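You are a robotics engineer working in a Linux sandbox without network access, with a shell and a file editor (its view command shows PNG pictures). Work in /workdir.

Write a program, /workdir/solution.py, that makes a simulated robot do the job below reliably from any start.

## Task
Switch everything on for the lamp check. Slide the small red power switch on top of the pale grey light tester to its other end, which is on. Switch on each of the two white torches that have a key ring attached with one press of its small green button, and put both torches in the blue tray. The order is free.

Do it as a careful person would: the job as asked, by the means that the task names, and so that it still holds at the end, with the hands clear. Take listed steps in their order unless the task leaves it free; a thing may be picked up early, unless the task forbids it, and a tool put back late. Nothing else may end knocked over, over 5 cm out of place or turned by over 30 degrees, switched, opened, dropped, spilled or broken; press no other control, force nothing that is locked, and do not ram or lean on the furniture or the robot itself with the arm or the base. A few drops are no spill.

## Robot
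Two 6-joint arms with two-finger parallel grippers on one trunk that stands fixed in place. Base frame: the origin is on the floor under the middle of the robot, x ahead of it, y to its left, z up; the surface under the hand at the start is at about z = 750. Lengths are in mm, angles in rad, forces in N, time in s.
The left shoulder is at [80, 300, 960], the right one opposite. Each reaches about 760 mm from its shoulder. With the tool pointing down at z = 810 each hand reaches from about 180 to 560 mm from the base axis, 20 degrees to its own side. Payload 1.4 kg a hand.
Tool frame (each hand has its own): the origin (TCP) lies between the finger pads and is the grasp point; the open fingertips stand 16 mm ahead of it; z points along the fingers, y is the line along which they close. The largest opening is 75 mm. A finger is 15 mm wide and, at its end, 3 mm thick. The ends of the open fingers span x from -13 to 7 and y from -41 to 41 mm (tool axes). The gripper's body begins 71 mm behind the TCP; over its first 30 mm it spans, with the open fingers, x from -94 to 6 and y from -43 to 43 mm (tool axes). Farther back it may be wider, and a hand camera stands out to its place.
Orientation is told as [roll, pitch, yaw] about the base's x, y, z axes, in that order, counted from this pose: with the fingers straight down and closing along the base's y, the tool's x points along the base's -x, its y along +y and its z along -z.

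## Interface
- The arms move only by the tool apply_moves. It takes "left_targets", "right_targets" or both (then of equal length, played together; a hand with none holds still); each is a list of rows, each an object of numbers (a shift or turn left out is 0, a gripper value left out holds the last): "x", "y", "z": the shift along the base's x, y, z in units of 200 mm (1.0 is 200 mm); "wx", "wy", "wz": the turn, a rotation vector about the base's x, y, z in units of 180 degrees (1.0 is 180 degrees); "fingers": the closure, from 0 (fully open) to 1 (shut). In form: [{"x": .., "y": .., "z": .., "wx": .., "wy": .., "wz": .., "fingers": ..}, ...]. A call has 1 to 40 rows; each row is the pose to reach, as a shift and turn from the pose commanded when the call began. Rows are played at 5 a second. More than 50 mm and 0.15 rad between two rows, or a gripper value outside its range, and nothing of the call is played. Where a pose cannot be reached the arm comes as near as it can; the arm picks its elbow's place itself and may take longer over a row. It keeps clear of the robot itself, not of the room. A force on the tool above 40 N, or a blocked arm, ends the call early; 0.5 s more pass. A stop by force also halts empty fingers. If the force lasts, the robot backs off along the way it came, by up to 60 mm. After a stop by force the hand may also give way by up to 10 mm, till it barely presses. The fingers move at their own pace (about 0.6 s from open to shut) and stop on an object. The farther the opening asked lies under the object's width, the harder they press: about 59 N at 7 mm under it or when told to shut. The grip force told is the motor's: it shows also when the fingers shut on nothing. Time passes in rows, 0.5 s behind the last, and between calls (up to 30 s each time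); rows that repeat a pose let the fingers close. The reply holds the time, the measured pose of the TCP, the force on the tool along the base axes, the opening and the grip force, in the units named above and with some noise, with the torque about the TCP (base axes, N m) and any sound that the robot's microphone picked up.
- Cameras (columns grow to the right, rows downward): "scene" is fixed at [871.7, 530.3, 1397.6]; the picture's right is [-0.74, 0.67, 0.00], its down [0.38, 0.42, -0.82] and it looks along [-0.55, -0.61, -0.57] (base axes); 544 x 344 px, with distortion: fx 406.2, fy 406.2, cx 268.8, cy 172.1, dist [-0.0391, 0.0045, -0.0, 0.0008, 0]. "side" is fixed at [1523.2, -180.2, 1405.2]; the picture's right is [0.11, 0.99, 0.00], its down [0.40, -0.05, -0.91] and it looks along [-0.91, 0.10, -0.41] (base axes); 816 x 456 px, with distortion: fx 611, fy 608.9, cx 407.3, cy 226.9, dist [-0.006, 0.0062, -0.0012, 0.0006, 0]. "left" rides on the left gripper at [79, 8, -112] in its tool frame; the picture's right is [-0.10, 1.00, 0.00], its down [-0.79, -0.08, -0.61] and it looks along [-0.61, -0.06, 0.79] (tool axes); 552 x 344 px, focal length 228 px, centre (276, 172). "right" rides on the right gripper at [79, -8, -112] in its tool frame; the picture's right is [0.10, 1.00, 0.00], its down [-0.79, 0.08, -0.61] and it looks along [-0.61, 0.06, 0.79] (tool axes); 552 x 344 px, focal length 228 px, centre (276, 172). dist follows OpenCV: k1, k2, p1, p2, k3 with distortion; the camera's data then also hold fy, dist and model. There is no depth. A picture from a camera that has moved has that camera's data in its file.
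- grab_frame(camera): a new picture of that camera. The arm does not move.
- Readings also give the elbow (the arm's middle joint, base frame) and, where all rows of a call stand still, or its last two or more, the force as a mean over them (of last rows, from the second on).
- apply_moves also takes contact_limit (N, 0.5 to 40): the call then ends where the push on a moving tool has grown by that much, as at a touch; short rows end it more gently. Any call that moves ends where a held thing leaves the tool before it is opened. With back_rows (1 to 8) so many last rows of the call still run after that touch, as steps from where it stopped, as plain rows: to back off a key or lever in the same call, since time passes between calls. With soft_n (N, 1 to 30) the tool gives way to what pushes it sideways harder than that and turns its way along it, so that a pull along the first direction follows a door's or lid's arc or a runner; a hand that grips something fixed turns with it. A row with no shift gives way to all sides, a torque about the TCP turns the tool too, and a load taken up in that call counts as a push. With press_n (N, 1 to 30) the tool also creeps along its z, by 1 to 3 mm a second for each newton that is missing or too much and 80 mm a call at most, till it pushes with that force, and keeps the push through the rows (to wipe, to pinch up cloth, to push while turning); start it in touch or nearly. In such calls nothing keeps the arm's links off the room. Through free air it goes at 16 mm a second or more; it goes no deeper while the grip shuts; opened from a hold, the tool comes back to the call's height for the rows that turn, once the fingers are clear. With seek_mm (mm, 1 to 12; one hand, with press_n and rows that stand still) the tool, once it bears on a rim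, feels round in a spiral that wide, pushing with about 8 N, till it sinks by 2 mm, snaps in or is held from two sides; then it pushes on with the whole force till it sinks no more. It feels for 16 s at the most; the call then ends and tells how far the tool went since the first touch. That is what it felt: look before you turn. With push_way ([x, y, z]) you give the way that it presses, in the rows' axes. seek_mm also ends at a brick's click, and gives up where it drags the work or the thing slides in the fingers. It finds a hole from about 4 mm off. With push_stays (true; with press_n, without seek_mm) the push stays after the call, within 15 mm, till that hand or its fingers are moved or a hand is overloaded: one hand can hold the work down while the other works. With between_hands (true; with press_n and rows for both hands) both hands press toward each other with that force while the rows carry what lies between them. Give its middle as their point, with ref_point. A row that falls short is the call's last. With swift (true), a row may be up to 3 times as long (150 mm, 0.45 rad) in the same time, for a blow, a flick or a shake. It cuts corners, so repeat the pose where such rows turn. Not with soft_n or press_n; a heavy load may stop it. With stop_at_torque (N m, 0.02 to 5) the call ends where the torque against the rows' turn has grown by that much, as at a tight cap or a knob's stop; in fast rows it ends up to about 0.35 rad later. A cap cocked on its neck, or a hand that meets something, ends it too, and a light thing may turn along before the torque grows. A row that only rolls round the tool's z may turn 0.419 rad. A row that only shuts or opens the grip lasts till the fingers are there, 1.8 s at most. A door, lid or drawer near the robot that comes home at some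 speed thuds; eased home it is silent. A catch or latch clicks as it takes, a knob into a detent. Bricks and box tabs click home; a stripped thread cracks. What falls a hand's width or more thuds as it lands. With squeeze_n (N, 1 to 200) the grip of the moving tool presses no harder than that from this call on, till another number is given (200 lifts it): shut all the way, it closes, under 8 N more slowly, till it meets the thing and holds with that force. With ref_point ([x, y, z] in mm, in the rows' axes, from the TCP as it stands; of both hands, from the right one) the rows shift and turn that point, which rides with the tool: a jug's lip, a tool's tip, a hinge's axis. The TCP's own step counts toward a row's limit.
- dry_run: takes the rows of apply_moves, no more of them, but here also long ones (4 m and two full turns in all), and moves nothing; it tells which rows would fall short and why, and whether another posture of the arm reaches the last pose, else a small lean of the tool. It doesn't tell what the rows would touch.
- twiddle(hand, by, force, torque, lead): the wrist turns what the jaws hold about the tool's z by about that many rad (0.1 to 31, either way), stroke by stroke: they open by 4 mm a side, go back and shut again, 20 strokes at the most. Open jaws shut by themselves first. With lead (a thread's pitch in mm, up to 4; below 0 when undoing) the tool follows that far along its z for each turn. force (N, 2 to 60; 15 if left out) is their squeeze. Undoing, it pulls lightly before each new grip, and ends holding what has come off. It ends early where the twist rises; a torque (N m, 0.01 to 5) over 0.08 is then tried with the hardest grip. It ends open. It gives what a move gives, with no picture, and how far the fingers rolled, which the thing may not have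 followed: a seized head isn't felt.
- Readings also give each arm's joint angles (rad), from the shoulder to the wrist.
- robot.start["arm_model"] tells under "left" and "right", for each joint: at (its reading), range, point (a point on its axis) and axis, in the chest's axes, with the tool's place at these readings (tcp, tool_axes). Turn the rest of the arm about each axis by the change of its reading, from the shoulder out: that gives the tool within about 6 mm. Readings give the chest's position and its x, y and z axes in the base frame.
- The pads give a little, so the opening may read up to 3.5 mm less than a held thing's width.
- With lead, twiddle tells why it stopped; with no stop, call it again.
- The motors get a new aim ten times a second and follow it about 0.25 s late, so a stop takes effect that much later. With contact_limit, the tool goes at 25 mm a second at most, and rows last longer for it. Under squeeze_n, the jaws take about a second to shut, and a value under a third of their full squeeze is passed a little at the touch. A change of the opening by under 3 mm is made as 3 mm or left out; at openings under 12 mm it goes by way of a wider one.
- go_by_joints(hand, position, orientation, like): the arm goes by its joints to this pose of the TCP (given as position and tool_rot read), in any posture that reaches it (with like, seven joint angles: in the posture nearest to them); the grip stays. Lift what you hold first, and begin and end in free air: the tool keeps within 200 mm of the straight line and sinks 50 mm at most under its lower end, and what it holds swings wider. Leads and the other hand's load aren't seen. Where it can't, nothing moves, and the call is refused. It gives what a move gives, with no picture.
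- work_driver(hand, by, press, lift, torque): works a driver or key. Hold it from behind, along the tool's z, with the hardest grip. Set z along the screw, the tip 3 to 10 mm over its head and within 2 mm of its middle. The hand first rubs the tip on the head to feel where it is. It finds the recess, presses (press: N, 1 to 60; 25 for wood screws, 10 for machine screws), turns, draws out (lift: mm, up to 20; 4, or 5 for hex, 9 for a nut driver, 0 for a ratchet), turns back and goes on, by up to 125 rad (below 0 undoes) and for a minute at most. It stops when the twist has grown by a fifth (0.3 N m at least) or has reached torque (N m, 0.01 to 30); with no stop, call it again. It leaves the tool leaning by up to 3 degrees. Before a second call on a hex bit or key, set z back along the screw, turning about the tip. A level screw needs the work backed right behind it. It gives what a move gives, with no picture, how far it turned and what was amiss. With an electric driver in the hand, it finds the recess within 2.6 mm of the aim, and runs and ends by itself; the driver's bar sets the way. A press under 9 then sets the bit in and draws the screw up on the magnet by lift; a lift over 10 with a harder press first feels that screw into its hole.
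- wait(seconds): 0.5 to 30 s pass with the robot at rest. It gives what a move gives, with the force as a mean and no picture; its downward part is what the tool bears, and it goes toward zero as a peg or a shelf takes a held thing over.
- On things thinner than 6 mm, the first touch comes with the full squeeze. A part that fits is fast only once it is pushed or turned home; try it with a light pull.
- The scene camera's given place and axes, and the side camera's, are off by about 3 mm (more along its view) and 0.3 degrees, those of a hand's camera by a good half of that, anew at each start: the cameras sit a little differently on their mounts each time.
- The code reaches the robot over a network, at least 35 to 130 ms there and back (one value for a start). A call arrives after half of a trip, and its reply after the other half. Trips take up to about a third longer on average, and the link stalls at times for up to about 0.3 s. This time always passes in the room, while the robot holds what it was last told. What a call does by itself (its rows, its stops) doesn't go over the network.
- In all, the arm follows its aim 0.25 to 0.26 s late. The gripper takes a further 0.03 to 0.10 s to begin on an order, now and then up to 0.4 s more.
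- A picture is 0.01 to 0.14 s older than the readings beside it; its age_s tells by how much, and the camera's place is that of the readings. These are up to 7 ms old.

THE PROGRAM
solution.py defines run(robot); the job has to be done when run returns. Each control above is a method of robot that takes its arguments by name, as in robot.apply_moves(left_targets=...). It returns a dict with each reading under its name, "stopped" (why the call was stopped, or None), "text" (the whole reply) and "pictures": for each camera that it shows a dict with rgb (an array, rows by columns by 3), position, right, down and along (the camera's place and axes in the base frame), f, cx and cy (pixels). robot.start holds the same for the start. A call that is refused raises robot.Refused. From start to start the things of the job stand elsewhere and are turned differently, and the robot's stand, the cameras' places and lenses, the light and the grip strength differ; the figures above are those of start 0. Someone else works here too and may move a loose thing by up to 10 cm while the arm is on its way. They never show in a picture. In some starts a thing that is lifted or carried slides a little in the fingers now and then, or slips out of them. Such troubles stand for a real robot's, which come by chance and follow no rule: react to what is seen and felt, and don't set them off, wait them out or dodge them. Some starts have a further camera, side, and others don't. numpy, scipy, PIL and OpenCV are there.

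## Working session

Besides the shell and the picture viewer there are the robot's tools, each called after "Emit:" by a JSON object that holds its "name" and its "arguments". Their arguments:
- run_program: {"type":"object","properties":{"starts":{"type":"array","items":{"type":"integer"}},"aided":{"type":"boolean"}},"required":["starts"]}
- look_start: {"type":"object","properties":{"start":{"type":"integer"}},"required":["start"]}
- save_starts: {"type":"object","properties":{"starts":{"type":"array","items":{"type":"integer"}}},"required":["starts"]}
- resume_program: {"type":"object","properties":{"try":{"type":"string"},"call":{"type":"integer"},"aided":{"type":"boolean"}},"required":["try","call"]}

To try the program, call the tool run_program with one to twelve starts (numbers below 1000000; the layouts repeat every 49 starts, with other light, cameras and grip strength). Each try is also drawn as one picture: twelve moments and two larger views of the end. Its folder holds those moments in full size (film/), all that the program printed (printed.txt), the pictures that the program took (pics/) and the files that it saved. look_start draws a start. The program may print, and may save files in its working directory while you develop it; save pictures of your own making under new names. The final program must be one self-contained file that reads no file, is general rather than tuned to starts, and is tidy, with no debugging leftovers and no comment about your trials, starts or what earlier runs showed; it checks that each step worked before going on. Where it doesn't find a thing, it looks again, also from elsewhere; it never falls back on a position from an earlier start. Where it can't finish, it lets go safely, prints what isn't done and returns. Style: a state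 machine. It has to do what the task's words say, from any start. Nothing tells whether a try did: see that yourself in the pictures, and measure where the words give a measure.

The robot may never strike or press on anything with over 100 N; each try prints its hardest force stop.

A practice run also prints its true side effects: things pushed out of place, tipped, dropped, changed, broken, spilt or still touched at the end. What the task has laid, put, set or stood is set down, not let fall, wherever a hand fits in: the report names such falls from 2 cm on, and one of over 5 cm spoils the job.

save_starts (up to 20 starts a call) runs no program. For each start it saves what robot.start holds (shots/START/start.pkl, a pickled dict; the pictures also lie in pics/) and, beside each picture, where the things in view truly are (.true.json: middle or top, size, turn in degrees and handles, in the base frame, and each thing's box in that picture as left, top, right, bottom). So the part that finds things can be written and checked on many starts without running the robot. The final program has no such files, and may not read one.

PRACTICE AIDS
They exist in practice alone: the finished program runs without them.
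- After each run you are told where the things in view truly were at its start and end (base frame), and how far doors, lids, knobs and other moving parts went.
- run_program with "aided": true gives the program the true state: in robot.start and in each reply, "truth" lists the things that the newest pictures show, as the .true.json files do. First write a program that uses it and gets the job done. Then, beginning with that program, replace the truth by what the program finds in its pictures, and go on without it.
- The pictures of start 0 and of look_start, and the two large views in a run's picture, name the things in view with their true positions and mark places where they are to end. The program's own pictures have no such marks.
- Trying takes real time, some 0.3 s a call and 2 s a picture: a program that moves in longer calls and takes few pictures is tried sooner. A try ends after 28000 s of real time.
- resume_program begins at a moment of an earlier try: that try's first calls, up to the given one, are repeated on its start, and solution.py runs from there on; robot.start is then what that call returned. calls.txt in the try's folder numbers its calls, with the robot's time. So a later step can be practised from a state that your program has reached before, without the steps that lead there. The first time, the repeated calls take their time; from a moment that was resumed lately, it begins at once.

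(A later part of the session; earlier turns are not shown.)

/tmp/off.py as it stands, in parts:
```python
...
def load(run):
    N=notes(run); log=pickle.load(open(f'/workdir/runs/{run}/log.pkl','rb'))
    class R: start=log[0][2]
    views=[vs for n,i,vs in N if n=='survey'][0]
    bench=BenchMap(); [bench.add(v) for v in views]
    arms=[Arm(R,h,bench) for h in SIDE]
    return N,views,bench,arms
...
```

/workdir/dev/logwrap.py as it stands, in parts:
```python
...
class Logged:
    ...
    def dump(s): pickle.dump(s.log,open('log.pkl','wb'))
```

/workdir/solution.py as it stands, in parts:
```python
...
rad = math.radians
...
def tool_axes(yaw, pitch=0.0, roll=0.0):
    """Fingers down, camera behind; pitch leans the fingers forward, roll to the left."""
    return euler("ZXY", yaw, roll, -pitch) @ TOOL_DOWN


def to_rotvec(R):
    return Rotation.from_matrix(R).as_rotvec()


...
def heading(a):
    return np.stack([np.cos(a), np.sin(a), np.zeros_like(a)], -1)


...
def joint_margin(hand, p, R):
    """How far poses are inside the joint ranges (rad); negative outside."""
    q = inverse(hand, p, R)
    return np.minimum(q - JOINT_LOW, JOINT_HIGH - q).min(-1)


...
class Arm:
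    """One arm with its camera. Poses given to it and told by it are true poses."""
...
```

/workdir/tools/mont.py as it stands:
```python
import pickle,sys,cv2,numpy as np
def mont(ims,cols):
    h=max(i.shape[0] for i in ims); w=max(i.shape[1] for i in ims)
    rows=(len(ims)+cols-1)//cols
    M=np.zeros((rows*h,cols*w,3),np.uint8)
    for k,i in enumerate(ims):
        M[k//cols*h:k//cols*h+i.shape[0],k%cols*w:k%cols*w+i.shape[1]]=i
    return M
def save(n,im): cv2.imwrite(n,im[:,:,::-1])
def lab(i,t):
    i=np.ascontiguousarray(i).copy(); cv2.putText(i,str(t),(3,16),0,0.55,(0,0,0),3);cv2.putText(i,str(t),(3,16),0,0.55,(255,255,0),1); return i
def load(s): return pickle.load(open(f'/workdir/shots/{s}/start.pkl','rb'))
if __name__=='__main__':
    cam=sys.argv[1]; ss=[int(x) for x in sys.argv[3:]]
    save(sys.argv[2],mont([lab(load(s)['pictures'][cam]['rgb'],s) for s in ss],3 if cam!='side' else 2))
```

```bash
cd /workdir; cat src/80_job.py; cat dev/main.py; cat mk.sh fin.sh
```

```text
# ---------------------------------------------------------------- the job

# Places to look from, for the left hand and mirrored for the right: x, y, z, yaw and pitch in degrees.
LOOKOUTS = [[(375, 120, 910, -15, 7), (500, 130, 900, -15, 18)],
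            [(340, 260, 900, 0, 0), (480, 290, 910, 0, 14), (450, 60, 895, -35, 15)],
            [(330, 60, 900, -60, 5), (440, 190, 900, 35, 10), (550, 120, 875, -20, 25)]]
TORCH_SQUEEZE, SLIDER_SQUEEZE = 22, 45
# Opening and squeeze for the first press and for further ones if that did not switch.
PRESS_STROKES = [(27.8, 6), (27.3, 6.5), (26.8, 7.5), (26.0, 9)]
# Extra height of the pinch and weight on the tester, for the first push of its switch and for further ones.
SLIDER_PUSHES = [(0.0, 16), (0.8, 19), (0.0, 22), (1.2, 24), (-0.6, 24), (0.4, 24)]
NEARLY_SHUT, RING_HANG = 35.0, 35.0
MOST_TROUBLES, MOST_STATES = 10, 200


def glow(arm, view):
    """How much a lit torch between the fingers brightens their inner faces; about 1 for an unlit one."""
    light, view = view.rgb.astype(np.float32).mean(2), view.placed(arm.mount.c, arm.mount.R)

    def brightness(x, z):
        patch = plane_grid(x - 3, z - 3, 7, 7, 1, arm.opening() / 2)[..., [0, 2, 1]]
        return sum(np.median(sample(light, view.project(patch * [1, sign, 1]))) for sign in (-1, 1))

    return brightness(1, -14) / max(brightness(-22, -28), 1)


class Job:
    """A state machine: each state is a method that does one step, checks it and returns the next state."""

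    def __init__(self, robot):
        self.robot, self.bench = robot, BenchMap()
        self.arms = [Arm(robot, hand, self.bench) for hand in SIDE]
        self.fixed = chart_bench(robot, self.arms, self.bench)
        self.scene = Scene([self.bench.locate(arm.view_of(robot.start["pictures"][arm.hand])) for arm in self.arms]
                           + list(self.fixed.values()), self.bench)
        self.arm = self.torch = self.hold = self.spot = self.lifted_at = self.slider_on = None
        self.switched = self.confirmed = False
        self.failed, self.troubles, self.pushes = [], 0, 0

    def run(self):
        state = self.survey
        for _ in range(MOST_STATES):
            try:
                print(f'[{max(a.reply["time"] for a in self.arms):.0f}]', state.__name__) #DEV
                state = state()
            except (Trouble, self.robot.Refused, ValueError, cv2.error) as trouble:
                print("Trouble:", trouble)
                self.troubles += 1
                state = self.recover if self.troubles <= 2 * MOST_TROUBLES else None
            if state is None:
                break
        print("Not done: " + "; ".join(self.undone()) if self.undone() else "Done.")

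    def undone(self):
        torches = self.scene.torches
        counts = (("not found", 2 - len(torches)), ("not switched on", sum(not torch.lit for torch in torches)),
                  ("not in the tray", sum(not in_tray(torch.pose, self.scene.tray) for torch in torches)))
        return ["the tester is not switched on"] * (not self.switched) + \
            [f"{count} of the torches {fault}" for fault, count in counts if count]

    # ------------------------------------------------------------ helpers

    def go(self, arm, p, R):
        """Takes an empty hand to a pose, or above it, after the other one has left the work area."""
        if arm is not self.arm:
            self.park()
            arm.stay()
        self.arm = arm
        arm.travel(p, R, self.scene.terrain(), gripper_points(FULL_OPENING), 40)
        if arm.opening() < FULL_OPENING - 2:
            arm.grip(FULL_OPENING)

    def park(self):
        if self.arm:
            self.go(self.arm, *self.arm.home)
        self.arm = None

    def fixed_views(self):
        return [View(self.robot.grab_frame(camera=name)["pictures"][name]).placed(view.c, view.R)
                for name, view in self.fixed.items()]

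    def watch_tray(self):
        """Follows the tray if a fixed camera shows it clearly elsewhere."""
        for view in self.fixed_views():
            old = self.scene.tray
            new = relocate(old, view, 110)
            print('   watch', new and ((new.p - old.p).round(), round(new.fit, 2), round(new.contrast(view)[0], 2)), round(old.contrast(view)[0], 2)) #DEV
            if new and norm(new.p - old.p) > 15 and new.contrast(view)[0] > old.contrast(view)[0] + 0.1:
                self.scene.move_tray(new)

    def holding(self):
        return self.arm.opening() > 20

    def back_off(self, distance=30):
        p, R = self.arm.pose()
        self.arm.line(p - distance * R[:, 2], R, step=8)

    def sight(self, torch, view, search=0):
        """Updates a torch's pose from a picture."""
        pose = relocate(torch.pose, self.scene.masked(view), search)
        if not pose:
            raise Trouble("the torch is not where it was")
        print('   sight', pose.p.round(1), round(math.degrees(wrap(pose.yaw)), 1), 'fit', round(pose.fit, 2), 'contrast', round(pose.contrast(view)[0], 2), 'ring', round(ring_evidence(pose, view), 2), 'slot', round(slot_evidence(pose, view), 2), 'glow', round(glow(self.arm, view), 2), view.located, len(self.robot.log) - 1) #DEV
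        torch.pose = pose

    def align(self, target, refresh, tolerance):
        """Brings the hand down into its hold on a thing, which `refresh` finds anew in each picture."""
        arm, hold = self.arm, self.hold
        p, R = hold.on(target)
        arm.line(p - 28 * R[:, 2], R, opening=hold.opening, squeeze_n=200)
        arm.settle(p - 28 * R[:, 2], R, 2.0, 2)
        target = refresh(arm.look())
        if norm(hold.on(target)[0] - p) > 4:
            p, R = hold.on(target)
            arm.settle(p - 28 * R[:, 2], R, 2.0, 2)
        for _ in range(7):
            arm.settle(*hold.on(target))
            view = arm.look()
            target = refresh(view)
            miss = target.local(arm.pose()[0]) - hold.p
            print('   miss', miss.round(1), np.degrees(to_rotvec(arm.pose()[1] @ hold.on(target)[1].T)).round(1)) #DEV
            if (np.abs(miss) < tolerance).all() and norm(to_rotvec(arm.pose()[1] @ hold.on(target)[1].T)) < 0.08:
                return view
        raise Trouble("the hand did not get into its place")

    def refresh_torch(self, view):
        self.sight(self.torch, view)
        return self.torch.pose

    # ------------------------------------------------------------ states

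    def survey(self):
        """Looks over the bench, from further places if something is missing; older pictures are dropped."""
        earlier, known = [], self.scene.torches
        for lookouts in LOOKOUTS + LOOKOUTS[:1]:
            views = []
            for arm in sorted(self.arms, key=lambda arm: arm is not self.arm):
                side = SIDE[arm.hand]
                poses = [(np.array([x, y * side, z], float), tool_axes(rad(yaw * side), rad(pitch)))
                         for x, y, z, yaw, pitch in lookouts]
                for p, R in poses + self.tray_lookout(arm):
                    self.go(arm, p, R)
                    views.append(arm.look())
            self.park()
            views = [view for view in views if view.located]
            fixed = self.fixed_views()
            self.scene = Scene(earlier + views + fixed, self.bench, known)
            self.robot.note('survey', earlier + views + fixed) #DEV
            if self.scene.tester and self.scene.tray and len(self.scene.torches) == 2:
                break
            earlier = views
        print('   ', [(t.p.round(1), round(math.degrees(wrap(t.yaw)), 1)) for t in [self.scene.tester, self.scene.tray] + [t.pose for t in self.scene.torches] if t], [t.lit for t in self.scene.torches]) #DEV
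        self.confirmed = True
        return self.choose

    def tray_lookout(self, arm):
        """A pose that looks down into the tray, if it is on this arm's side."""
        tray = self.scene.tray
        if tray is None or (tray.p[1] > 0) != (arm.hand == "left"):
            return []
        way = tray.p - shoulder(arm.hand)
        R = tool_axes(math.atan2(way[1], way[0]), np.radians([6, 14, 22, 30, 38]))
        p = tray.p - turned(R, [-14, 0, 152])
        best = np.argmax(np.minimum(joint_margin(arm.hand, p, R), 0.3))
        return [(p[best], R[best])]

    def choose(self):
        if not self.switched and self.scene.tester and self.pushes < len(SLIDER_PUSHES):
            return self.slide
        tray = self.scene.tray
        waiting = [torch for torch in self.scene.torches if tray and not (torch.lit and in_tray(torch.pose, tray))]
        waiting.sort(key=lambda torch: (not torch.lit, torch is not self.torch, norm(torch.pose.p[:2])))
        for torch in waiting:
            self.watch_tray()
            planner = TorchPlanner(self.scene, self.arms, self.failed, torch)
            for plan, state in ((planner.press, self.press), (planner.grasp, self.pick), (planner.nudge, self.nudge)):
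                step = plan()
                if step:
                    self.torch, self.confirmed = torch, False
                    return self.approach(*step, state)
        return self.finish if self.confirmed else self.survey

    def approach(self, arm, hold, state):
        """Hovers over the torch and checks that it lies as the plan assumed."""
        torch, expected, self.hold = self.torch, self.torch.pose, hold
        p, R = hold.on(expected)
        print('   plan', state.__name__, arm.hand, Rotation.from_matrix(hold.R @ TOOL_DOWN).as_euler('ZXY', degrees=True).round() * [1, 1, -1], 'ease', arm.ease(p, R).round(2)) #DEV
        self.go(arm, p - 28 * R[:, 2] + 30 * UP, R)
        view = arm.look()
        self.sight(torch, view, search=30)
        if slot_evidence(torch.pose, view) * torch.side < -0.18:
            torch.turn_over()
            return self.choose
        moved = norm(torch.pose.p - expected.p) > 6 or abs(wrap(torch.pose.yaw - expected.yaw)) > 0.15
        return self.choose if moved or arm.ease(*hold.on(torch.pose)) < 0 else state

    def slide(self):
        """Pinches the tester's switch and pushes it to its far end."""
        scene = self.scene
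        height, weight = SLIDER_PUSHES[self.pushes]
        self.confirmed = False
        options = Planner(scene, self.arms, self.failed, scene.tester).ranked(
            SLIDER_GRASPS, np.r_[scene.tester.place(SLIDER_OFF + [SLIDER_TRAVEL / 2, 0, 0]), scene.tester.yaw])
        if not options:
            raise Trouble("the tester's switch is out of reach")
        _, arm, hold = options[0]
        self.hold = Holds(hold.p + height * UP, hold.R, hold.opening, hold.cost)

        def refresh(view):
            tester = scene.tester.track([view], (16, 9, 5, 2))
            slider = tester.fit > 0.35 and find_slider(tester, view)
            print('   tester', tester.p.round(1), round(math.degrees(tester.yaw), 1), round(tester.fit, 2), slider and (slider.p.round(1), round(slider.travel, 1), round(slider.fit, 2)), view.located, len(self.robot.log) - 1) #DEV
            if not slider:
                raise Trouble("the tester is not where it was")
            scene.tester = tester
            return slider

        def inspect():
            p, R = self.hold.on(Thing(SLIDER, scene.tester.place(SLIDER_OFF), scene.tester.yaw))
            self.go(arm, p + HOVER * UP, R)
            return refresh(arm.look())

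        slider = inspect()
        if self.slider_on is None:
            self.slider_on = SLIDER_TRAVEL + np.clip(slider.travel, -1.5, 1.5)
        remaining = self.slider_on - slider.travel
        if remaining > 0.6:
            self.align(slider, refresh, [2.0, 4, 1.0])
            self.pushes += 1
            arm.grip(0, SLIDER_SQUEEZE, hold=6)
            if not 6 < arm.opening() < 15:
                raise Trouble("the fingers missed the tester's switch")
            # The tester stands loose: it stays put as long as the push is well under the weight on it.
            arm.push(heading(slider.yaw), remaining + 2.0, 0.7 * weight, weight)
            arm.grip(self.hold.opening)
            self.back_off()
            remaining = self.slider_on - inspect().travel
        self.switched = remaining <= 0.6
        return self.choose

    def press(self):
        """Presses the torch's button once and checks by its glow that it is lit."""
        arm, torch = self.arm, self.torch
        before = glow(arm, self.align(torch.pose, self.refresh_torch, [1.9, 2.0, 2.0]))
        torch.lit = before > (1.9 if torch.strokes else 2.3)
        if not torch.lit:
            opening, squeeze = PRESS_STROKES[min(torch.strokes, len(PRESS_STROKES) - 1)]
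            torch.strokes += 1
            # Even a stroke that ends early may have switched, so the glow decides.
            with contextlib.suppress(Trouble):
                arm.grip(opening, squeeze, hold=8)
            print('   pressed', arm.opening(), arm.reply[arm.hand + '_finger_force']) #DEV
            arm.grip(self.hold.opening, hold=4)
            view = arm.look()
            torch.lit = glow(arm, view) > 1.4 * before
            self.sight(torch, view, search=15)
        self.back_off()
        if not torch.lit and torch.strokes > 6:
            raise Trouble("the torch does not light")
        return self.choose

    def nudge(self):
        """Pushes a hemmed-in torch by one end, with shut fingers, to where it has more room."""
        arm, torch = self.arm, self.torch
        self.align(torch.pose, self.refresh_torch, [3.0, 3.0, 2.0])
        before, (p, R) = torch.pose, self.hold.on(torch.pose)
        for shift in stroke(before, self.hold):
            arm.settle(p + shift, R, 2.0, 2)
            print('   nudged', (arm.pose()[0] - p - shift).round(1), arm.reply[arm.hand + '_ft_force']) #DEV
        torch.pose = Thing(before.shape, before.p + 0.6 * shift, before.yaw)
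        self.back_off()
        self.go(arm, torch.pose.p + HOVER * UP, R)
        self.sight(torch, arm.look(), search=40)
        if norm(torch.pose.p - before.p) < 5:
            raise Trouble("the fingers did not move the torch")
        return self.choose

    def pick(self):
        arm, torch, hold = self.arm, self.torch, self.hold
        self.align(torch.pose, self.refresh_torch, [3.0, 3.0, 2.0])
        arm.clicks = 0
        if tilt(hold) > STEEP:
            # The lower finger of a tilted hand rises as it closes, which makes room to reach deeper.
            arm.grip(NEARLY_SHUT, TORCH_SQUEEZE)
            p, R = hold.on(torch.pose)
            arm.settle(p - tilt(hold) * (hold.opening - NEARLY_SHUT) / 2 * UP, R, tries=2)
        arm.grip(0, TORCH_SQUEEZE, hold=6)
        print('   gripped', arm.opening(), arm.reply[arm.hand + '_finger_force']) #DEV
        if not self.holding() or arm.opening() > hold.opening - 4:
            raise Trouble("the fingers did not close on the torch")
        self.gauge(torch.pose, arm.look())
        self.lifted_at = arm.pose()
        return self.carry

    def gauge(self, expected, view):
        """Measures how the torch sits in the hand."""
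        held = relocate(expected, self.scene.masked(view)) or expected
        print('   gauge', expected.local(held.p).round(1), round(math.degrees(held.yaw - expected.yaw), 1), round(held.fit, 2), view.located, len(self.robot.log) - 1) #DEV
        p, R = self.arm.pose()
        self.hold = Holds(held.local(p), rot_z(-held.yaw) @ R, self.hold.opening, 0.0)

    def carry(self):
        """Carries the torch low over the bench to its next spot; a tray that has moved is followed."""
        arm, torch, scene = self.arm, self.torch, self.scene
        self.watch_tray()
        score, spot = TorchPlanner(scene, self.arms, self.failed, torch).destination(arm, self.hold)
        if score <= NO_WAY:
            raise Trouble("there is no place for the torch")
        print('   to', spot[:3].round(1), round(math.degrees(wrap(spot[3]))), round(score, 2)) #DEV
        self.spot = Thing(torch.pose.shape, spot[:3], spot[3])
        p, R = self.hold.on(self.spot)
        if in_tray(self.spot, scene.tray):
            self.move_load(p, R, over=scene.tray.place(TRAY.rings) + RING_HANG * UP)
            view = arm.look()
            tray = relocate(scene.tray, view, 110)
            print('   tray', tray and (tray.p.round(1), round(math.degrees(wrap(tray.yaw)), 1), round(tray.fit, 2), np.round(tray.contrast(view), 2)), arm.pose()[0].round(), view.located, len(self.robot.log) - 1) #DEV
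            if not tray:
                raise Trouble("the tray is not where it was")
            if scene.move_tray(tray) > 6:
                return self.carry
        else:
            # Coming in head first lets the key ring trail behind rather than end up under the torch.
            self.move_load(p - 45 * heading(self.spot.yaw), R)
        self.move_load(p, R)
        view = arm.look()
        p, R = arm.pose()
        axes = R @ self.hold.R.T
        self.gauge(Thing(torch.pose.shape, p - axes @ self.hold.p, math.atan2(axes[1, 0], axes[0, 0])), view)
        return self.set_down

    def move_load(self, p, R, over=None):
        """Takes the held torch to just above a pose, keeping higher than the area that `over` spans."""
        arm, hold, terrain = self.arm, self.hold, self.scene.terrain(self.torch)
        if over is not None:
            terrain.set_level(over)
        load = (self.torch.pose.shape.coarse.reshape(-1, 3) - hold.p) @ hold.R
        arm.travel(p, R, terrain, np.vstack([gripper_points(arm.opening()), load]), 14, step=20, low=True)
        if not self.holding():
            raise Trouble("the torch slipped out")

    def lower_and_release(self, p, R):
        arm = self.arm
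        arm.settle(np.r_[p[:2], arm.pose()[0][2]], R, 2.0, 3)
        arm.settle(p - UP, R, tries=1)
        for _ in range(2):
            if arm.pose()[0][2] > p[2] + 1:
                arm.settle(np.r_[arm.pose()[0][:2], p[2] - 1], R, tries=1)
        print('   lowered', (arm.pose()[0] - p).round(1), arm.opening()) #DEV
        arm.grip(self.hold.opening, hold=4)
        self.lifted_at = None
        if arm.clicks:
            self.torch.lit = False

    def set_down(self):
        arm, torch = self.arm, self.torch
        self.lower_and_release(*self.hold.on(self.spot))
        torch.pose = self.spot
        self.back_off(28)
        arm.rise(30)
        self.sight(torch, arm.look(), search=30)
        return self.choose

    def recover(self):
        """Gets the hand clear, with a torch still in it laid down first."""
        arm = self.arm
        if arm:
            self.failed.append((arm, (self.lifted_at or arm.pose())[1]))
            if self.lifted_at:
                self.put_back()
            arm.grip(max(arm.opening(), 50))
            arm.rise(40)
        return self.survey if self.troubles < MOST_TROUBLES else self.finish

    def put_back(self):
        """Lays the torch, if it is still held, back where it was lifted, or failing that where the hand is."""
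        arm, (p, R), self.lifted_at = self.arm, self.lifted_at, None
        for _ in range(2):
            with contextlib.suppress(Trouble):
                arm.grip(0, TORCH_SQUEEZE, hold=6)
                if self.holding():
                    self.move_load(p, R)
                    arm.look()
                    self.lower_and_release(p, R)
                break
            p = np.r_[arm.pose()[0][:2], p[2]]
        self.torch.pose.p[:2] = arm.pose()[0][:2]

    def finish(self):
        self.park()


def run(robot):
    Job(robot).run()

import os,pickle,sys,traceback
np.set_printoptions(suppress=True,linewidth=170,legacy='1.25')
class Logged:
    def __init__(s,r): s.r=r; s.start=r.start; s.Refused=r.Refused; s.log=[('start',{},r.start)]; s.notes=[]
    def note(s,n,vs): s.notes.append((n,len(s.log)-1,[{k:x for k,x in v.__dict__.items() if k!='features'} for v in vs]))
    def __getattr__(s,n):
        def f(**k):
            o=getattr(s.r,n)(**k); s.log.append((n,k,o))
            x=[l for l in o.get('text','').split('\n') if not l.startswith(('time','left_','right_','chest','taken','left joints allow','right joints allow'))]
            if x: print('   >>',len(s.log)-1,n,x)
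            return o
        return f
_look=Arm.look
def look(self):
    v=_look(self); self.robot.note(self.hand,[v]); self.robot.notes[-1][2][0].update(opening=self.opening(),tool=self.pose(),mount=self.mount.c); return v
Arm.look=look
def run(robot):
    r=Logged(robot); so=sys.stdout; sys.stdout=open('dbg.txt','w')
    print(os.getcwd())
    try:
        Job(r).run()
    except Exception:
        traceback.print_exc(file=sys.stdout); traceback.print_exc(file=so,limit=-2)
    finally:
        sys.stdout.close(); sys.stdout=so
        pickle.dump(r.notes,open('notes.pkl','wb'))
        pickle.dump([(n,k,{a:b for a,b in o.items() if a!='pictures'}) for n,k,o in r.log],open('log.pkl','wb'))
        print(*[l.strip()[:150] for l in open('dbg.txt') if l.startswith(('Trouble','Not done','Done'))],sep='\n')
#!/bin/sh
# dev build: sources with their #DEV lines, plus logging
cat /workdir/src/*.py /workdir/dev/main.py > /workdir/solution.py && python -c "exec(open('/workdir/solution.py').read())"
#!/bin/sh
cat /workdir/src/*.py | grep -v '#DEV' > /tmp/final.py
python - <<'P'
import re
t=open('/tmp/final.py').read().rstrip('\n')+'\n'
t=re.sub(r'\n+(# -{60,})',r'\n\n\n\1',t)
t=t.replace('Rotation\n\n\n# ---','Rotation\n\n# ---',1)
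open('/tmp/final.py','w').write(t)
P
```

```bash
cd /workdir; ls shots/44 shots/44/pics; ls shots; cat dev/probe_body.py; cat /tmp/off.py; cat tools/vw.py; cat tools/sub.py; python - <<'E'
import pickle
for s in (44,93,142,191,240,289):
    d=pickle.load(open(f'/workdir/shots/{s}/start.pkl','rb'))
    print(s,[ (k,d[k]) for k in d if k in ('left_position','right_position','left_tool_rot','right_tool_rot','left_joint angles','right_joint angles')], list(d['pictures']))
E
```

```text
shots/44:
pics
start.pkl

shots/44/pics:
000_left.json
000_left.png
000_left.true.json
000_right.json
000_right.png
000_right.true.json
000_scene.json
000_scene.png
000_scene.true.json
000_side.json
000_side.png
000_side.true.json
0
1
10
11
12
13
14
142
15
16
17
18
19
191
2
20
21
22
23
24
240
25
26
27
28
289
29
3
4
44
5
6
7
8
9
93

import pickle
def run(robot):
    arm=Arm(robot,'right',None); out=[]
    p0,R0=arm.aim
    def row(p,R): return dict(zip(("x","y","z","wx","wy","wz"),np.r_[(p-p0)/200,to_rotvec(R@R0.T)/math.pi].tolist()))
    first=True
    for y in (-300,-200,-100,0,100):
      for z in (770,860):
        for pitch in (-15,10,38):
          for dyaw in (-90,-45,0,45,90):
            for roll in (0,):
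              xs=np.arange(420,150,-8.)
              P=np.c_[xs,0*xs+y,0*xs+z]; az=np.arctan2(y+300,xs-60)
              R=np.broadcast_to(tool_axes(math.atan2(y+300,260)+rad(dyaw),rad(pitch),rad(roll)),(len(xs),3,3))
              ok=joint_margin('right',P,R)>0
              if not ok.any(): continue
              P,R=P[ok],R[ok]
              try: t=robot.dry_run(right_targets=[row(p,r) for p,r in zip(P,R)])['text']
              except robot.Refused as e: t='REFUSED '+str(e)
              out.append((P,R,t))
              if len(out)<4: print(len(P),t[:600])
    pickle.dump(out,open('probe.pkl','wb'))
exec(open('/workdir/tools/vw.py').read())
def load(run):
    N=notes(run); log=pickle.load(open(f'/workdir/runs/{run}/log.pkl','rb'))
    class R: start=log[0][2]
    views=[vs for n,i,vs in N if n=='survey'][0]
    bench=BenchMap(); [bench.add(v) for v in views]
    arms=[Arm(R,h,bench) for h in SIDE]
    return N,views,bench,arms
def pinches2(middle, opening, floor, pad=PAD, skews=(0,), rolls=(0, -10, 10, -18, 18, -25, 25), ways=(0,180), pitches=(-25,-15, 0, 10, 20, 27, 33, 38)):
    way, skew, pitch, roll = np.radians(combinations(ways, skews, pitches, rolls))
    R = tool_axes(way + skew, pitch, roll)
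    opening = np.minimum(opening + 16 * np.abs(skew) - 14 * np.abs(roll)*(opening<70),75)
    p = middle - turned(R, pad)
    lowest = p[:, 2] + (R[:, 2] @ gripper_points(0).T).min(1) - opening / 2 * np.abs(R[:, 2, 1])
    p[:, 2] += np.maximum(floor * (1 - 1.8 * np.abs(roll)) - lowest, 0)
    return Holds(p, R, opening, 0.1 * np.abs(pitch - 0.1) + 0.5 * np.abs(roll) + 0.4 * np.abs(skew))
def ang(h): return Rotation.from_matrix(h.R @ TOOL_DOWN).as_euler('ZXY', degrees=True).round() * [1, 1, -1]
import pickle,sys,glob
sys.path.insert(0,'/workdir/tools')
for f in sorted(glob.glob('/workdir/src/*.py')): exec(compile(open(f).read(),f,'exec'))
from mont import *
np.set_printoptions(suppress=True,linewidth=170)
def views(run):
    out={}
    for k,d in pickle.load(open(f'/workdir/runs/{run}/views.pkl','rb')).items():
        if isinstance(d,dict):
            v=View.__new__(View); v.__dict__.update(d); v.features={}; out[k]=v
        else: out[k]=d
    return out
def notes(run):
    out=[]
    for n,i,vs in pickle.load(open(f'/workdir/runs/{run}/notes.pkl','rb')):
        L=[]
        for d in vs:
            v=View.__new__(View); v.__dict__.update(d); v.features={}; L.append(v)
        out.append((n,i,L))
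    return out
def crop(v,P,half=25,z=8,draw=()):
    u=v.project(P).round().astype(int); x0,y0=u[0]-half,u[1]-half
    im=cv2.warpAffine(v.rgb,np.array([[z,0,-x0*z+(z-1)/2],[0,z,-y0*z+(z-1)/2]],float),(2*half*z,2*half*z),flags=cv2.INTER_CUBIC)
    for pts,col in draw:
        for q in v.project(np.asarray(pts).reshape(-1,3)):
            cv2.circle(im,(int((q[0]-x0)*z+(z-1)/2),int((q[1]-y0)*z+(z-1)/2)),1,col,-1)
    return im
def sub(f,a,b,n=1):
    f='/workdir/src/'+f if '/' not in f else f
    s=open(f).read(); assert s.count(a)>=1,(f,a); open(f,'w').write(s.replace(a,b) if n==0 else s.replace(a,b,n))
def between(f,a,b,new):
    f='/workdir/src/'+f if '/' not in f else f
    s=open(f).read(); i=s.index(a); j=s.index(b,i) if b else len(s); open(f,'w').write(s[:i]+new+s[j:])
44 [('left_position', [187.5, 627.0, 882.6]), ('left_tool_rot', [0.004, 0.01, 0.004]), ('left_joint angles', [-1.084, 0.429, 0.0, 1.693, 1.021, 1.581, -1.079]), ('right_position', [397.1, -299.6, 884.6]), ('right_tool_rot', [-0.004, -0.002, 0.011]), ('right_joint angles', [0.003, 0.466, 0.0, 1.63, 1.044, 1.574, -0.005])] ['scene', 'right', 'left', 'side']
93 [('left_position', [187.4, 627.2, 881.6]), ('left_tool_rot', [0.002, 0.011, 0.003]), ('left_joint angles', [-1.084, 0.431, 0.0, 1.695, 1.018, 1.581, -1.079]), ('right_position', [397.2, -300.4, 884.2]), ('right_tool_rot', [-0.005, 0.0, 0.007]), ('right_joint angles', [0.002, 0.468, 0.0, 1.63, 1.044, 1.576, -0.005])] ['scene', 'right', 'left', 'side']
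142 [('left_position', [187.7, 626.8, 881.8]), ('left_tool_rot', [0.002, 0.011, 0.003]), ('left_joint angles', [-1.084, 0.431, 0.0, 1.695, 1.018, 1.58, -1.079]), ('right_position', [397.2, -299.7, 884.4]), ('right_tool_rot', [-0.005, -0.002, 0.009]), ('right_joint angles', [0.003, 0.468, 0.0, 1.628, 1.044, 1.576, -0.005])] ['scene', 'right', 'left', 'side']
191 [('left_position', [187.6, 627.0, 881.5]), ('left_tool_rot', [0.002, 0.01, 0.003]), ('left_joint angles', [-1.084, 0.431, 0.0, 1.695, 1.018, 1.581, -1.079]), ('right_position', [397.2, -300.2, 884.0]), ('right_tool_rot', [-0.005, 0.0, 0.007]), ('right_joint angles', [0.002, 0.468, 0.0, 1.63, 1.044, 1.576, -0.005])] ['scene', 'right', 'left', 'side']
240 [('left_position', [187.7, 627.1, 882.5]), ('left_tool_rot', [0.004, 0.011, 0.003]), ('left_joint angles', [-1.084, 0.431, 0.0, 1.693, 1.019, 1.581, -1.079]), ('right_position', [397.5, -301.0, 884.2]), ('right_tool_rot', [0.001, 0.0, 0.002]), ('right_joint angles', [-0.003, 0.468, 0.0, 1.628, 1.045, 1.569, -0.005])] ['scene', 'right', 'left', 'side']
289 [('left_position', [187.6, 627.2, 882.7]), ('left_tool_rot', [0.003, 0.01, 0.003]), ('left_joint angles', [-1.084, 0.429, 0.0, 1.693, 1.021, 1.581, -1.079]), ('right_position', [397.1, -299.5, 884.7]), ('right_tool_rot', [-0.003, -0.002, 0.01]), ('right_joint angles', [0.003, 0.466, 0.0, 1.63, 1.044, 1.574, -0.005])] ['scene', 'right', 'left', 'side']
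```

View /workdir/runs/040/040_start44/film.png

```text
The path /workdir/runs/040/040_start44/film.png does not exist. Please provide a valid path.
```

```bash
cd /workdir; ls runs/040 | head -30; ls runs | tail -15; cat shots/44/pics/000_scene.true.json | head -c 3500; echo; cat tools/mont.py
```

```text
039_start167
039_start168
039_start169
039_start170
039_start172
040_start39
040_start40
040_start41
040_start42
040_start43
040_start44
040_start45
040_start46
040_start47
040_start48
{"time_s": 0.0, "things": [{"name": "tester power slider", "centre": [195.0, 508.0, 817.0], "handles": [[195.0, 508.0, 818.0]], "moves": "slides", "axis": [0.71, 0.71, 0.0], "now": 0.0, "shut_open": [0.0, 10.0]}, {"name": "torch", "centre": [239.0, 329.0, 762.0], "size": [63.0, 26.0, 32.0], "yaw": -152.0, "tilt": 100, "foot_top_z": [745.0, 779.0], "box": [294, 191, 329, 206]}, {"name": "blue parts tray", "centre": [378.0, 52.0, 770.0], "size": [150.0, 190.0, 40.0], "yaw": -139.0, "tilt": 0, "foot_top_z": [750.0, 790.0], "box": [229, 233, 304, 308]}, {"name": "torch", "centre": [385.0, 400.0, 762.0], "size": [63.0, 26.0, 32.0], "yaw": 137.0, "tilt": 100, "foot_top_z": [745.0, 779.0], "box": [353, 200, 376, 224]}, {"name": "light tester", "centre": [134.0, 488.0, 781.0], "size": [90.0, 230.0, 62.0], "yaw": -45.0, "tilt": 0, "foot_top_z": [750.0, 812.0], "box": [299, 145, 353, 175]}, {"name": "press ram", "centre": [120.0, 785.0, 910.0], "moves": "slides", "axis": [0.0, 0.0, -1.0], "now": -0.0, "shut_open": [0.0, 52.0]}, {"name": "mating upper half", "centre": [341.0, 536.0, 757.0], "size": [63.0, 32.0, 13.0], "yaw": 86.0, "tilt": 0, "foot_top_z": [750.0, 763.0], "box": [366, 181, 384, 194]}, {"name": "screwdriver direction slider", "centre": [353.0, 733.0, 787.0], "handles": [[353.0, 733.0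, 789.0]], "moves": "slides", "axis": [-0.98, 0.21, 0.0], "now": 0.0, "shut_open": [0.0, 7.0]}, {"name": "cordless screwdriver", "centre": [362.0, 726.0, 770.0], "size": [34.0, 34.0, 147.0], "yaw": -102.0, "tilt": 90, "foot_top_z": [750.0, 791.0], "box": [394, 151, 431, 175]}, {"name": "screw basket", "centre": [361.0, 725.0, 770.0], "size": [192.0, 232.0, 41.0], "yaw": 135.0, "tilt": 0, "foot_top_z": [750.0, 791.0], "box": [373, 143, 458, 186]}, {"name": "screwdriver run key", "centre": [378.0, 727.0, 787.0], "handles": [[378.0, 727.0, 788.0]], "moves": "slides", "axis": [-0.06, -0.25, -0.97], "now": -0.0, "shut_open": [0.0, 2.0]}, {"name": "press lever", "centre": [55.0, 779.0, 1002.0], "handles": [[42.0, 769.0, 1090.0]], "moves": "turns", "axis": [-0.71, 0.71, 0.0], "pivot": [66.0, 788.0, 920.0], "now": -0.0, "shut_open": [0.0, 100.0], "box": [356, 55, 360, 86]}, {"name": "mating upper half", "centre": [399.0, 590.0, 755.0], "size": [63.0, 32.0, 13.0], "yaw": -154.0, "tilt": 177, "foot_top_z": [747.0, 764.0], "box": [389, 182, 410, 192]}, {"name": "lower shell", "centre": [379.0, 519.0, 757.0], "size": [63.0, 32.0, 15.0], "yaw": 116.0, "tilt": 24, "foot_top_z": [743.0, 771.0], "box": [375, 186, 388, 200]}, {"name": "mating upper half", "centre": [429.0, 610.0, 775.0], "size": [63.0, 32.0, 13.0], "yaw": 164.0, "tilt": 162, "foot_top_z": [760.0, 791.0], "box": [403, 175, 421, 192]}, {"name": "mating upper half", "centre": [415.0, 547.0, 757.0], "size": [63.0, 32.0, 13.0], "yaw": -121.0, "tilt": 0, "foot_top_z": [750.0, 763.0], "box": [386, 192, 406, 201]}]}
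import pickle,sys,cv2,numpy as np
def mont(ims,cols):
    h=max(i.shape[0] for i in ims); w=max(i.shape[1] for i in ims)
    rows=(len(ims)+cols-1)//cols
    M=np.zeros((rows*h,cols*w,3),np.uint8)
    for k,i in enumerate(ims):
        M[k//cols*h:k//cols*h+i.shape[0],k%cols*w:k%cols*w+i.shape[1]]=i
    return M
def save(n,im): cv2.imwrite(n,im[:,:,::-1])
def lab(i,t):
    i=np.ascontiguousarray(i).copy(); cv2.putText(i,str(t),(3,16),0,0.55,(0,0,0),3);cv2.putText(i,str(t),(3,16),0,0.55,(255,255,0),1); return i
def load(s): return pickle.load(open(f'/workdir/shots/{s}/start.pkl','rb'))
if __name__=='__main__':
    cam=sys.argv[1]; ss=[int(x) for x in sys.argv[3:]]
    save(sys.argv[2],mont([lab(load(s)['pictures'][cam]['rgb'],s) for s in ss],3 if cam!='side' else 2))ls: cannot access 'runs/040': No such file or directory
```

```bash
cd /workdir; python - <<'E'
import sys; sys.path.insert(0,'tools')
from mont import *
d=load(44)['pictures']
up=lambda i:cv2.resize(i,None,fx=1.5,fy=1.5,interpolation=cv2.INTER_CUBIC)
save('v/s44.png',mont([up(d['scene']['rgb']),d['side']['rgb'],up(d['left']['rgb']),up(d['right']['rgb'])],2))
for k in d: print(k,d[k]['position'],d[k]['along'])
E
ls runs/040_start44 runs/040_start44/film
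```

```text
scene [ 849.9 -378.9 1493.4] [-0.6165  0.5508 -0.5627]
right [ 318.1 -307.2  996.8] [ 0.6093  0.0622 -0.7905]
left [110.8 633.5 995.6] [ 0.6005 -0.0553 -0.7977]
side [1131.8  353.4 1333.4] [-0.9049 -0.1131 -0.4103]
runs/040_start44:
calls.txt
film
film.png
pics
printed.txt
solution.py

runs/040_start44/film:
00_0s.png
01_30s.png
02_54s.png
03_75s.png
04_98s.png
05_123s.png
06_154s.png
07_191s.png
08_240s.png
09_281s.png
10_339s.png
11_377s.png
```

View /workdir/v/s44.png

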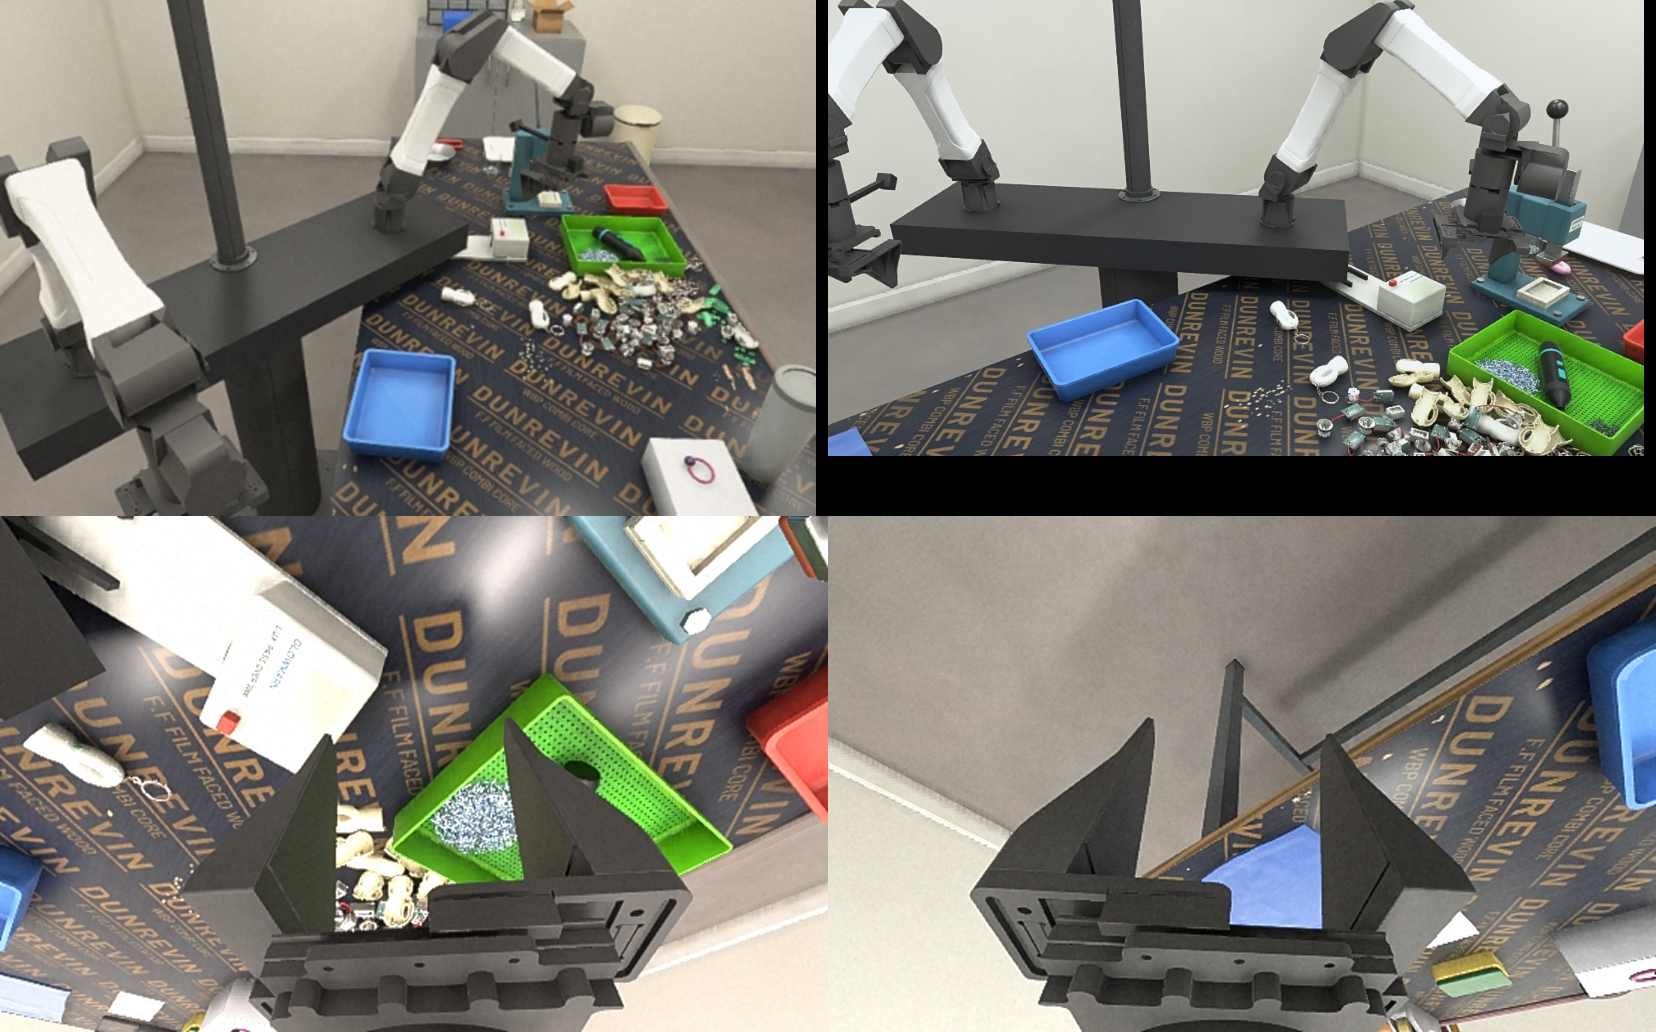

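```bash
cd /workdir; cat > dev/probe_body2.py <<'E'

import pickle
def run(robot):
    arm=Arm(robot,'left',None); out=[]
    p0,R0=arm.aim
    def row(p,R): return dict(zip(("x","y","z","wx","wy","wz"),np.r_[(p-p0)/200,to_rotvec(R@R0.T)/math.pi].tolist()))
    for azd in (0,20,35,50,65,80,95):
      for z in (770,825,880):
        for pitch in (-15,10,33):
          for dyaw in (-90,-45,0,45,90):
              rs=np.arange(400,120,-7.)
              P=np.array([60,300,z])+rs[:,None]*heading(rad(azd))
              R=np.broadcast_to(tool_axes(rad(azd+dyaw),rad(pitch),0),(len(rs),3,3))
              ok=joint_margin('left',P,R)>0
              if not ok.any(): continue
              P,R=P[ok],R[ok]
              try: t=robot.dry_run(left_targets=[row(p,r) for p,r in zip(P,R)])['text']
              except robot.Refused as e: t='REFUSED '+str(e)
              out.append((P,R,t,(azd,z,pitch,dyaw)))
              if len(out)<4: print(len(P),t[:600])
    pickle.dump(out,open('probe.pkl','wb'))
E
cat src/*.py dev/probe_body2.py > solution.py; python -c "exec(open('/workdir/solution.py').read())"
```

```text
(no output)
```

Emit:
{"name": "run_program", "arguments": {"starts": [44]}}

```text
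start 44: the program ran to its end; ended at 18 s after 315 calls; force stops 0; side effects: none; picture: runs/042_start44/film.png
truly, at the start (base frame, mm): tester power slider middle [195.0, 508.0, 817.0], slid to 0.0 (shut 0.0, open 10.0); torch middle [239.0, 329.0, 762.0], turned -152.0 degrees; blue parts tray middle [378.0, 52.0, 770.0], turned -139.0 degrees; torch middle [385.0, 400.0, 762.0], turned 137.0 degrees; light tester middle [134.0, 488.0, 781.0], turned -45.0 degrees; press ram middle [120.0, 785.0, 910.0], slid to -0.0 (shut 0.0, open 52.0); mating upper half middle [341.0, 536.0, 757.0], turned 86.0 degrees; screwdriver direction slider middle [353.0, 733.0, 787.0], slid to 0.0 (shut 0.0, open 7.0); cordless screwdriver middle [362.0, 726.0, 770.0], turned -102.0 degrees; screw basket middle [361.0, 725.0, 770.0], turned 135.0 degrees; screwdriver run key middle [378.0, 727.0, 787.0], slid to -0.0 (shut 0.0, open 2.0); press lever middle [55.0, 779.0, 1002.0], turned to -0.0 degrees (shut 0.0, open 100.0); mating upper half middle [399.0, 590.0, 755.0], turned -154.0 degrees; lower shell middle [379.0, 519.0, 757.0], turned 116.0 degrees; mating upper half middle [429.0, 610.0, 775.0], turned 164.0 degrees; mating upper half middle [415.0, 547.0, 757.0], turned -121.0 degrees
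truly, at the end (base frame, mm): tester power slider middle [195.0, 508.0, 817.0], slid to 0.0 (shut 0.0, open 10.0); torch middle [239.0, 329.0, 762.0], turned -152.0 degrees; blue parts tray middle [378.0, 52.0, 770.0], turned -139.0 degrees; torch middle [385.0, 400.0, 762.0], turned 137.0 degrees; light tester middle [134.0, 488.0, 781.0], turned -45.0 degrees; press ram middle [120.0, 785.0, 910.0], slid to -0.0 (shut 0.0, open 52.0); mating upper half middle [341.0, 536.0, 757.0], turned 86.0 degrees; screwdriver direction slider middle [353.0, 733.0, 787.0], slid to 0.0 (shut 0.0, open 7.0); cordless screwdriver middle [362.0, 726.0, 770.0], turned -102.0 degrees; screw basket middle [361.0, 725.0, 770.0], turned 135.0 degrees; screwdriver run key middle [378.0, 727.0, 787.0], slid to -0.0 (shut 0.0, open 2.0); press lever middle [55.0, 779.0, 1002.0], turned to -0.0 degrees (shut 0.0, open 100.0); mating upper half middle [399.0, 590.0, 755.0], turned -154.0 degrees; lower shell middle [379.0, 519.0, 757.0], turned 116.0 degrees; mating upper half middle [429.0, 610.0, 775.0], turned 164.0 degrees; mating upper half middle [415.0, 547.0, 757.0], turned -121.0 degrees
truly, parts that move: tester power slider slides from 0 (shut) to 10 (open) mm: 0 at the start, 0 to 0 on the way, 0 at the end; press ram slides from 0 (shut) to 52 (open) mm: -0 at the start, -0 to -0 on the way, -0 at the end; screwdriver direction slider slides from 0 (shut) to 7 (open) mm: 0 at the start, 0 to 0 on the way, 0 at the end; screwdriver run key slides from 0 (shut) to 2 (open) mm: -0 at the start, -0 to -0 on the way, -0 at the end; press lever turns from 0 (shut) to 100 (open) degrees: -0 at the start, -0 to -0 on the way, -0 at the end
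37 left hand would fall short: row 35, 36, 37 (row 35: the arm would meet the robot's body; short by 5.0 mm and 0.0 rad; no clear posture reaches the last pose from here; it does with the tool turned by [0.0, 0.506, 0.14] rad about the base axes)
40 left hand would fall short: row 39, 40 (row 39: the arm would meet the robot's body; short by 9.0 mm and 0.0 rad; no clear posture reaches the last pose from here; it does with the tool turned by [0.017, 0.506, 0.087] rad about the base axes)
40 every row is in reach
```

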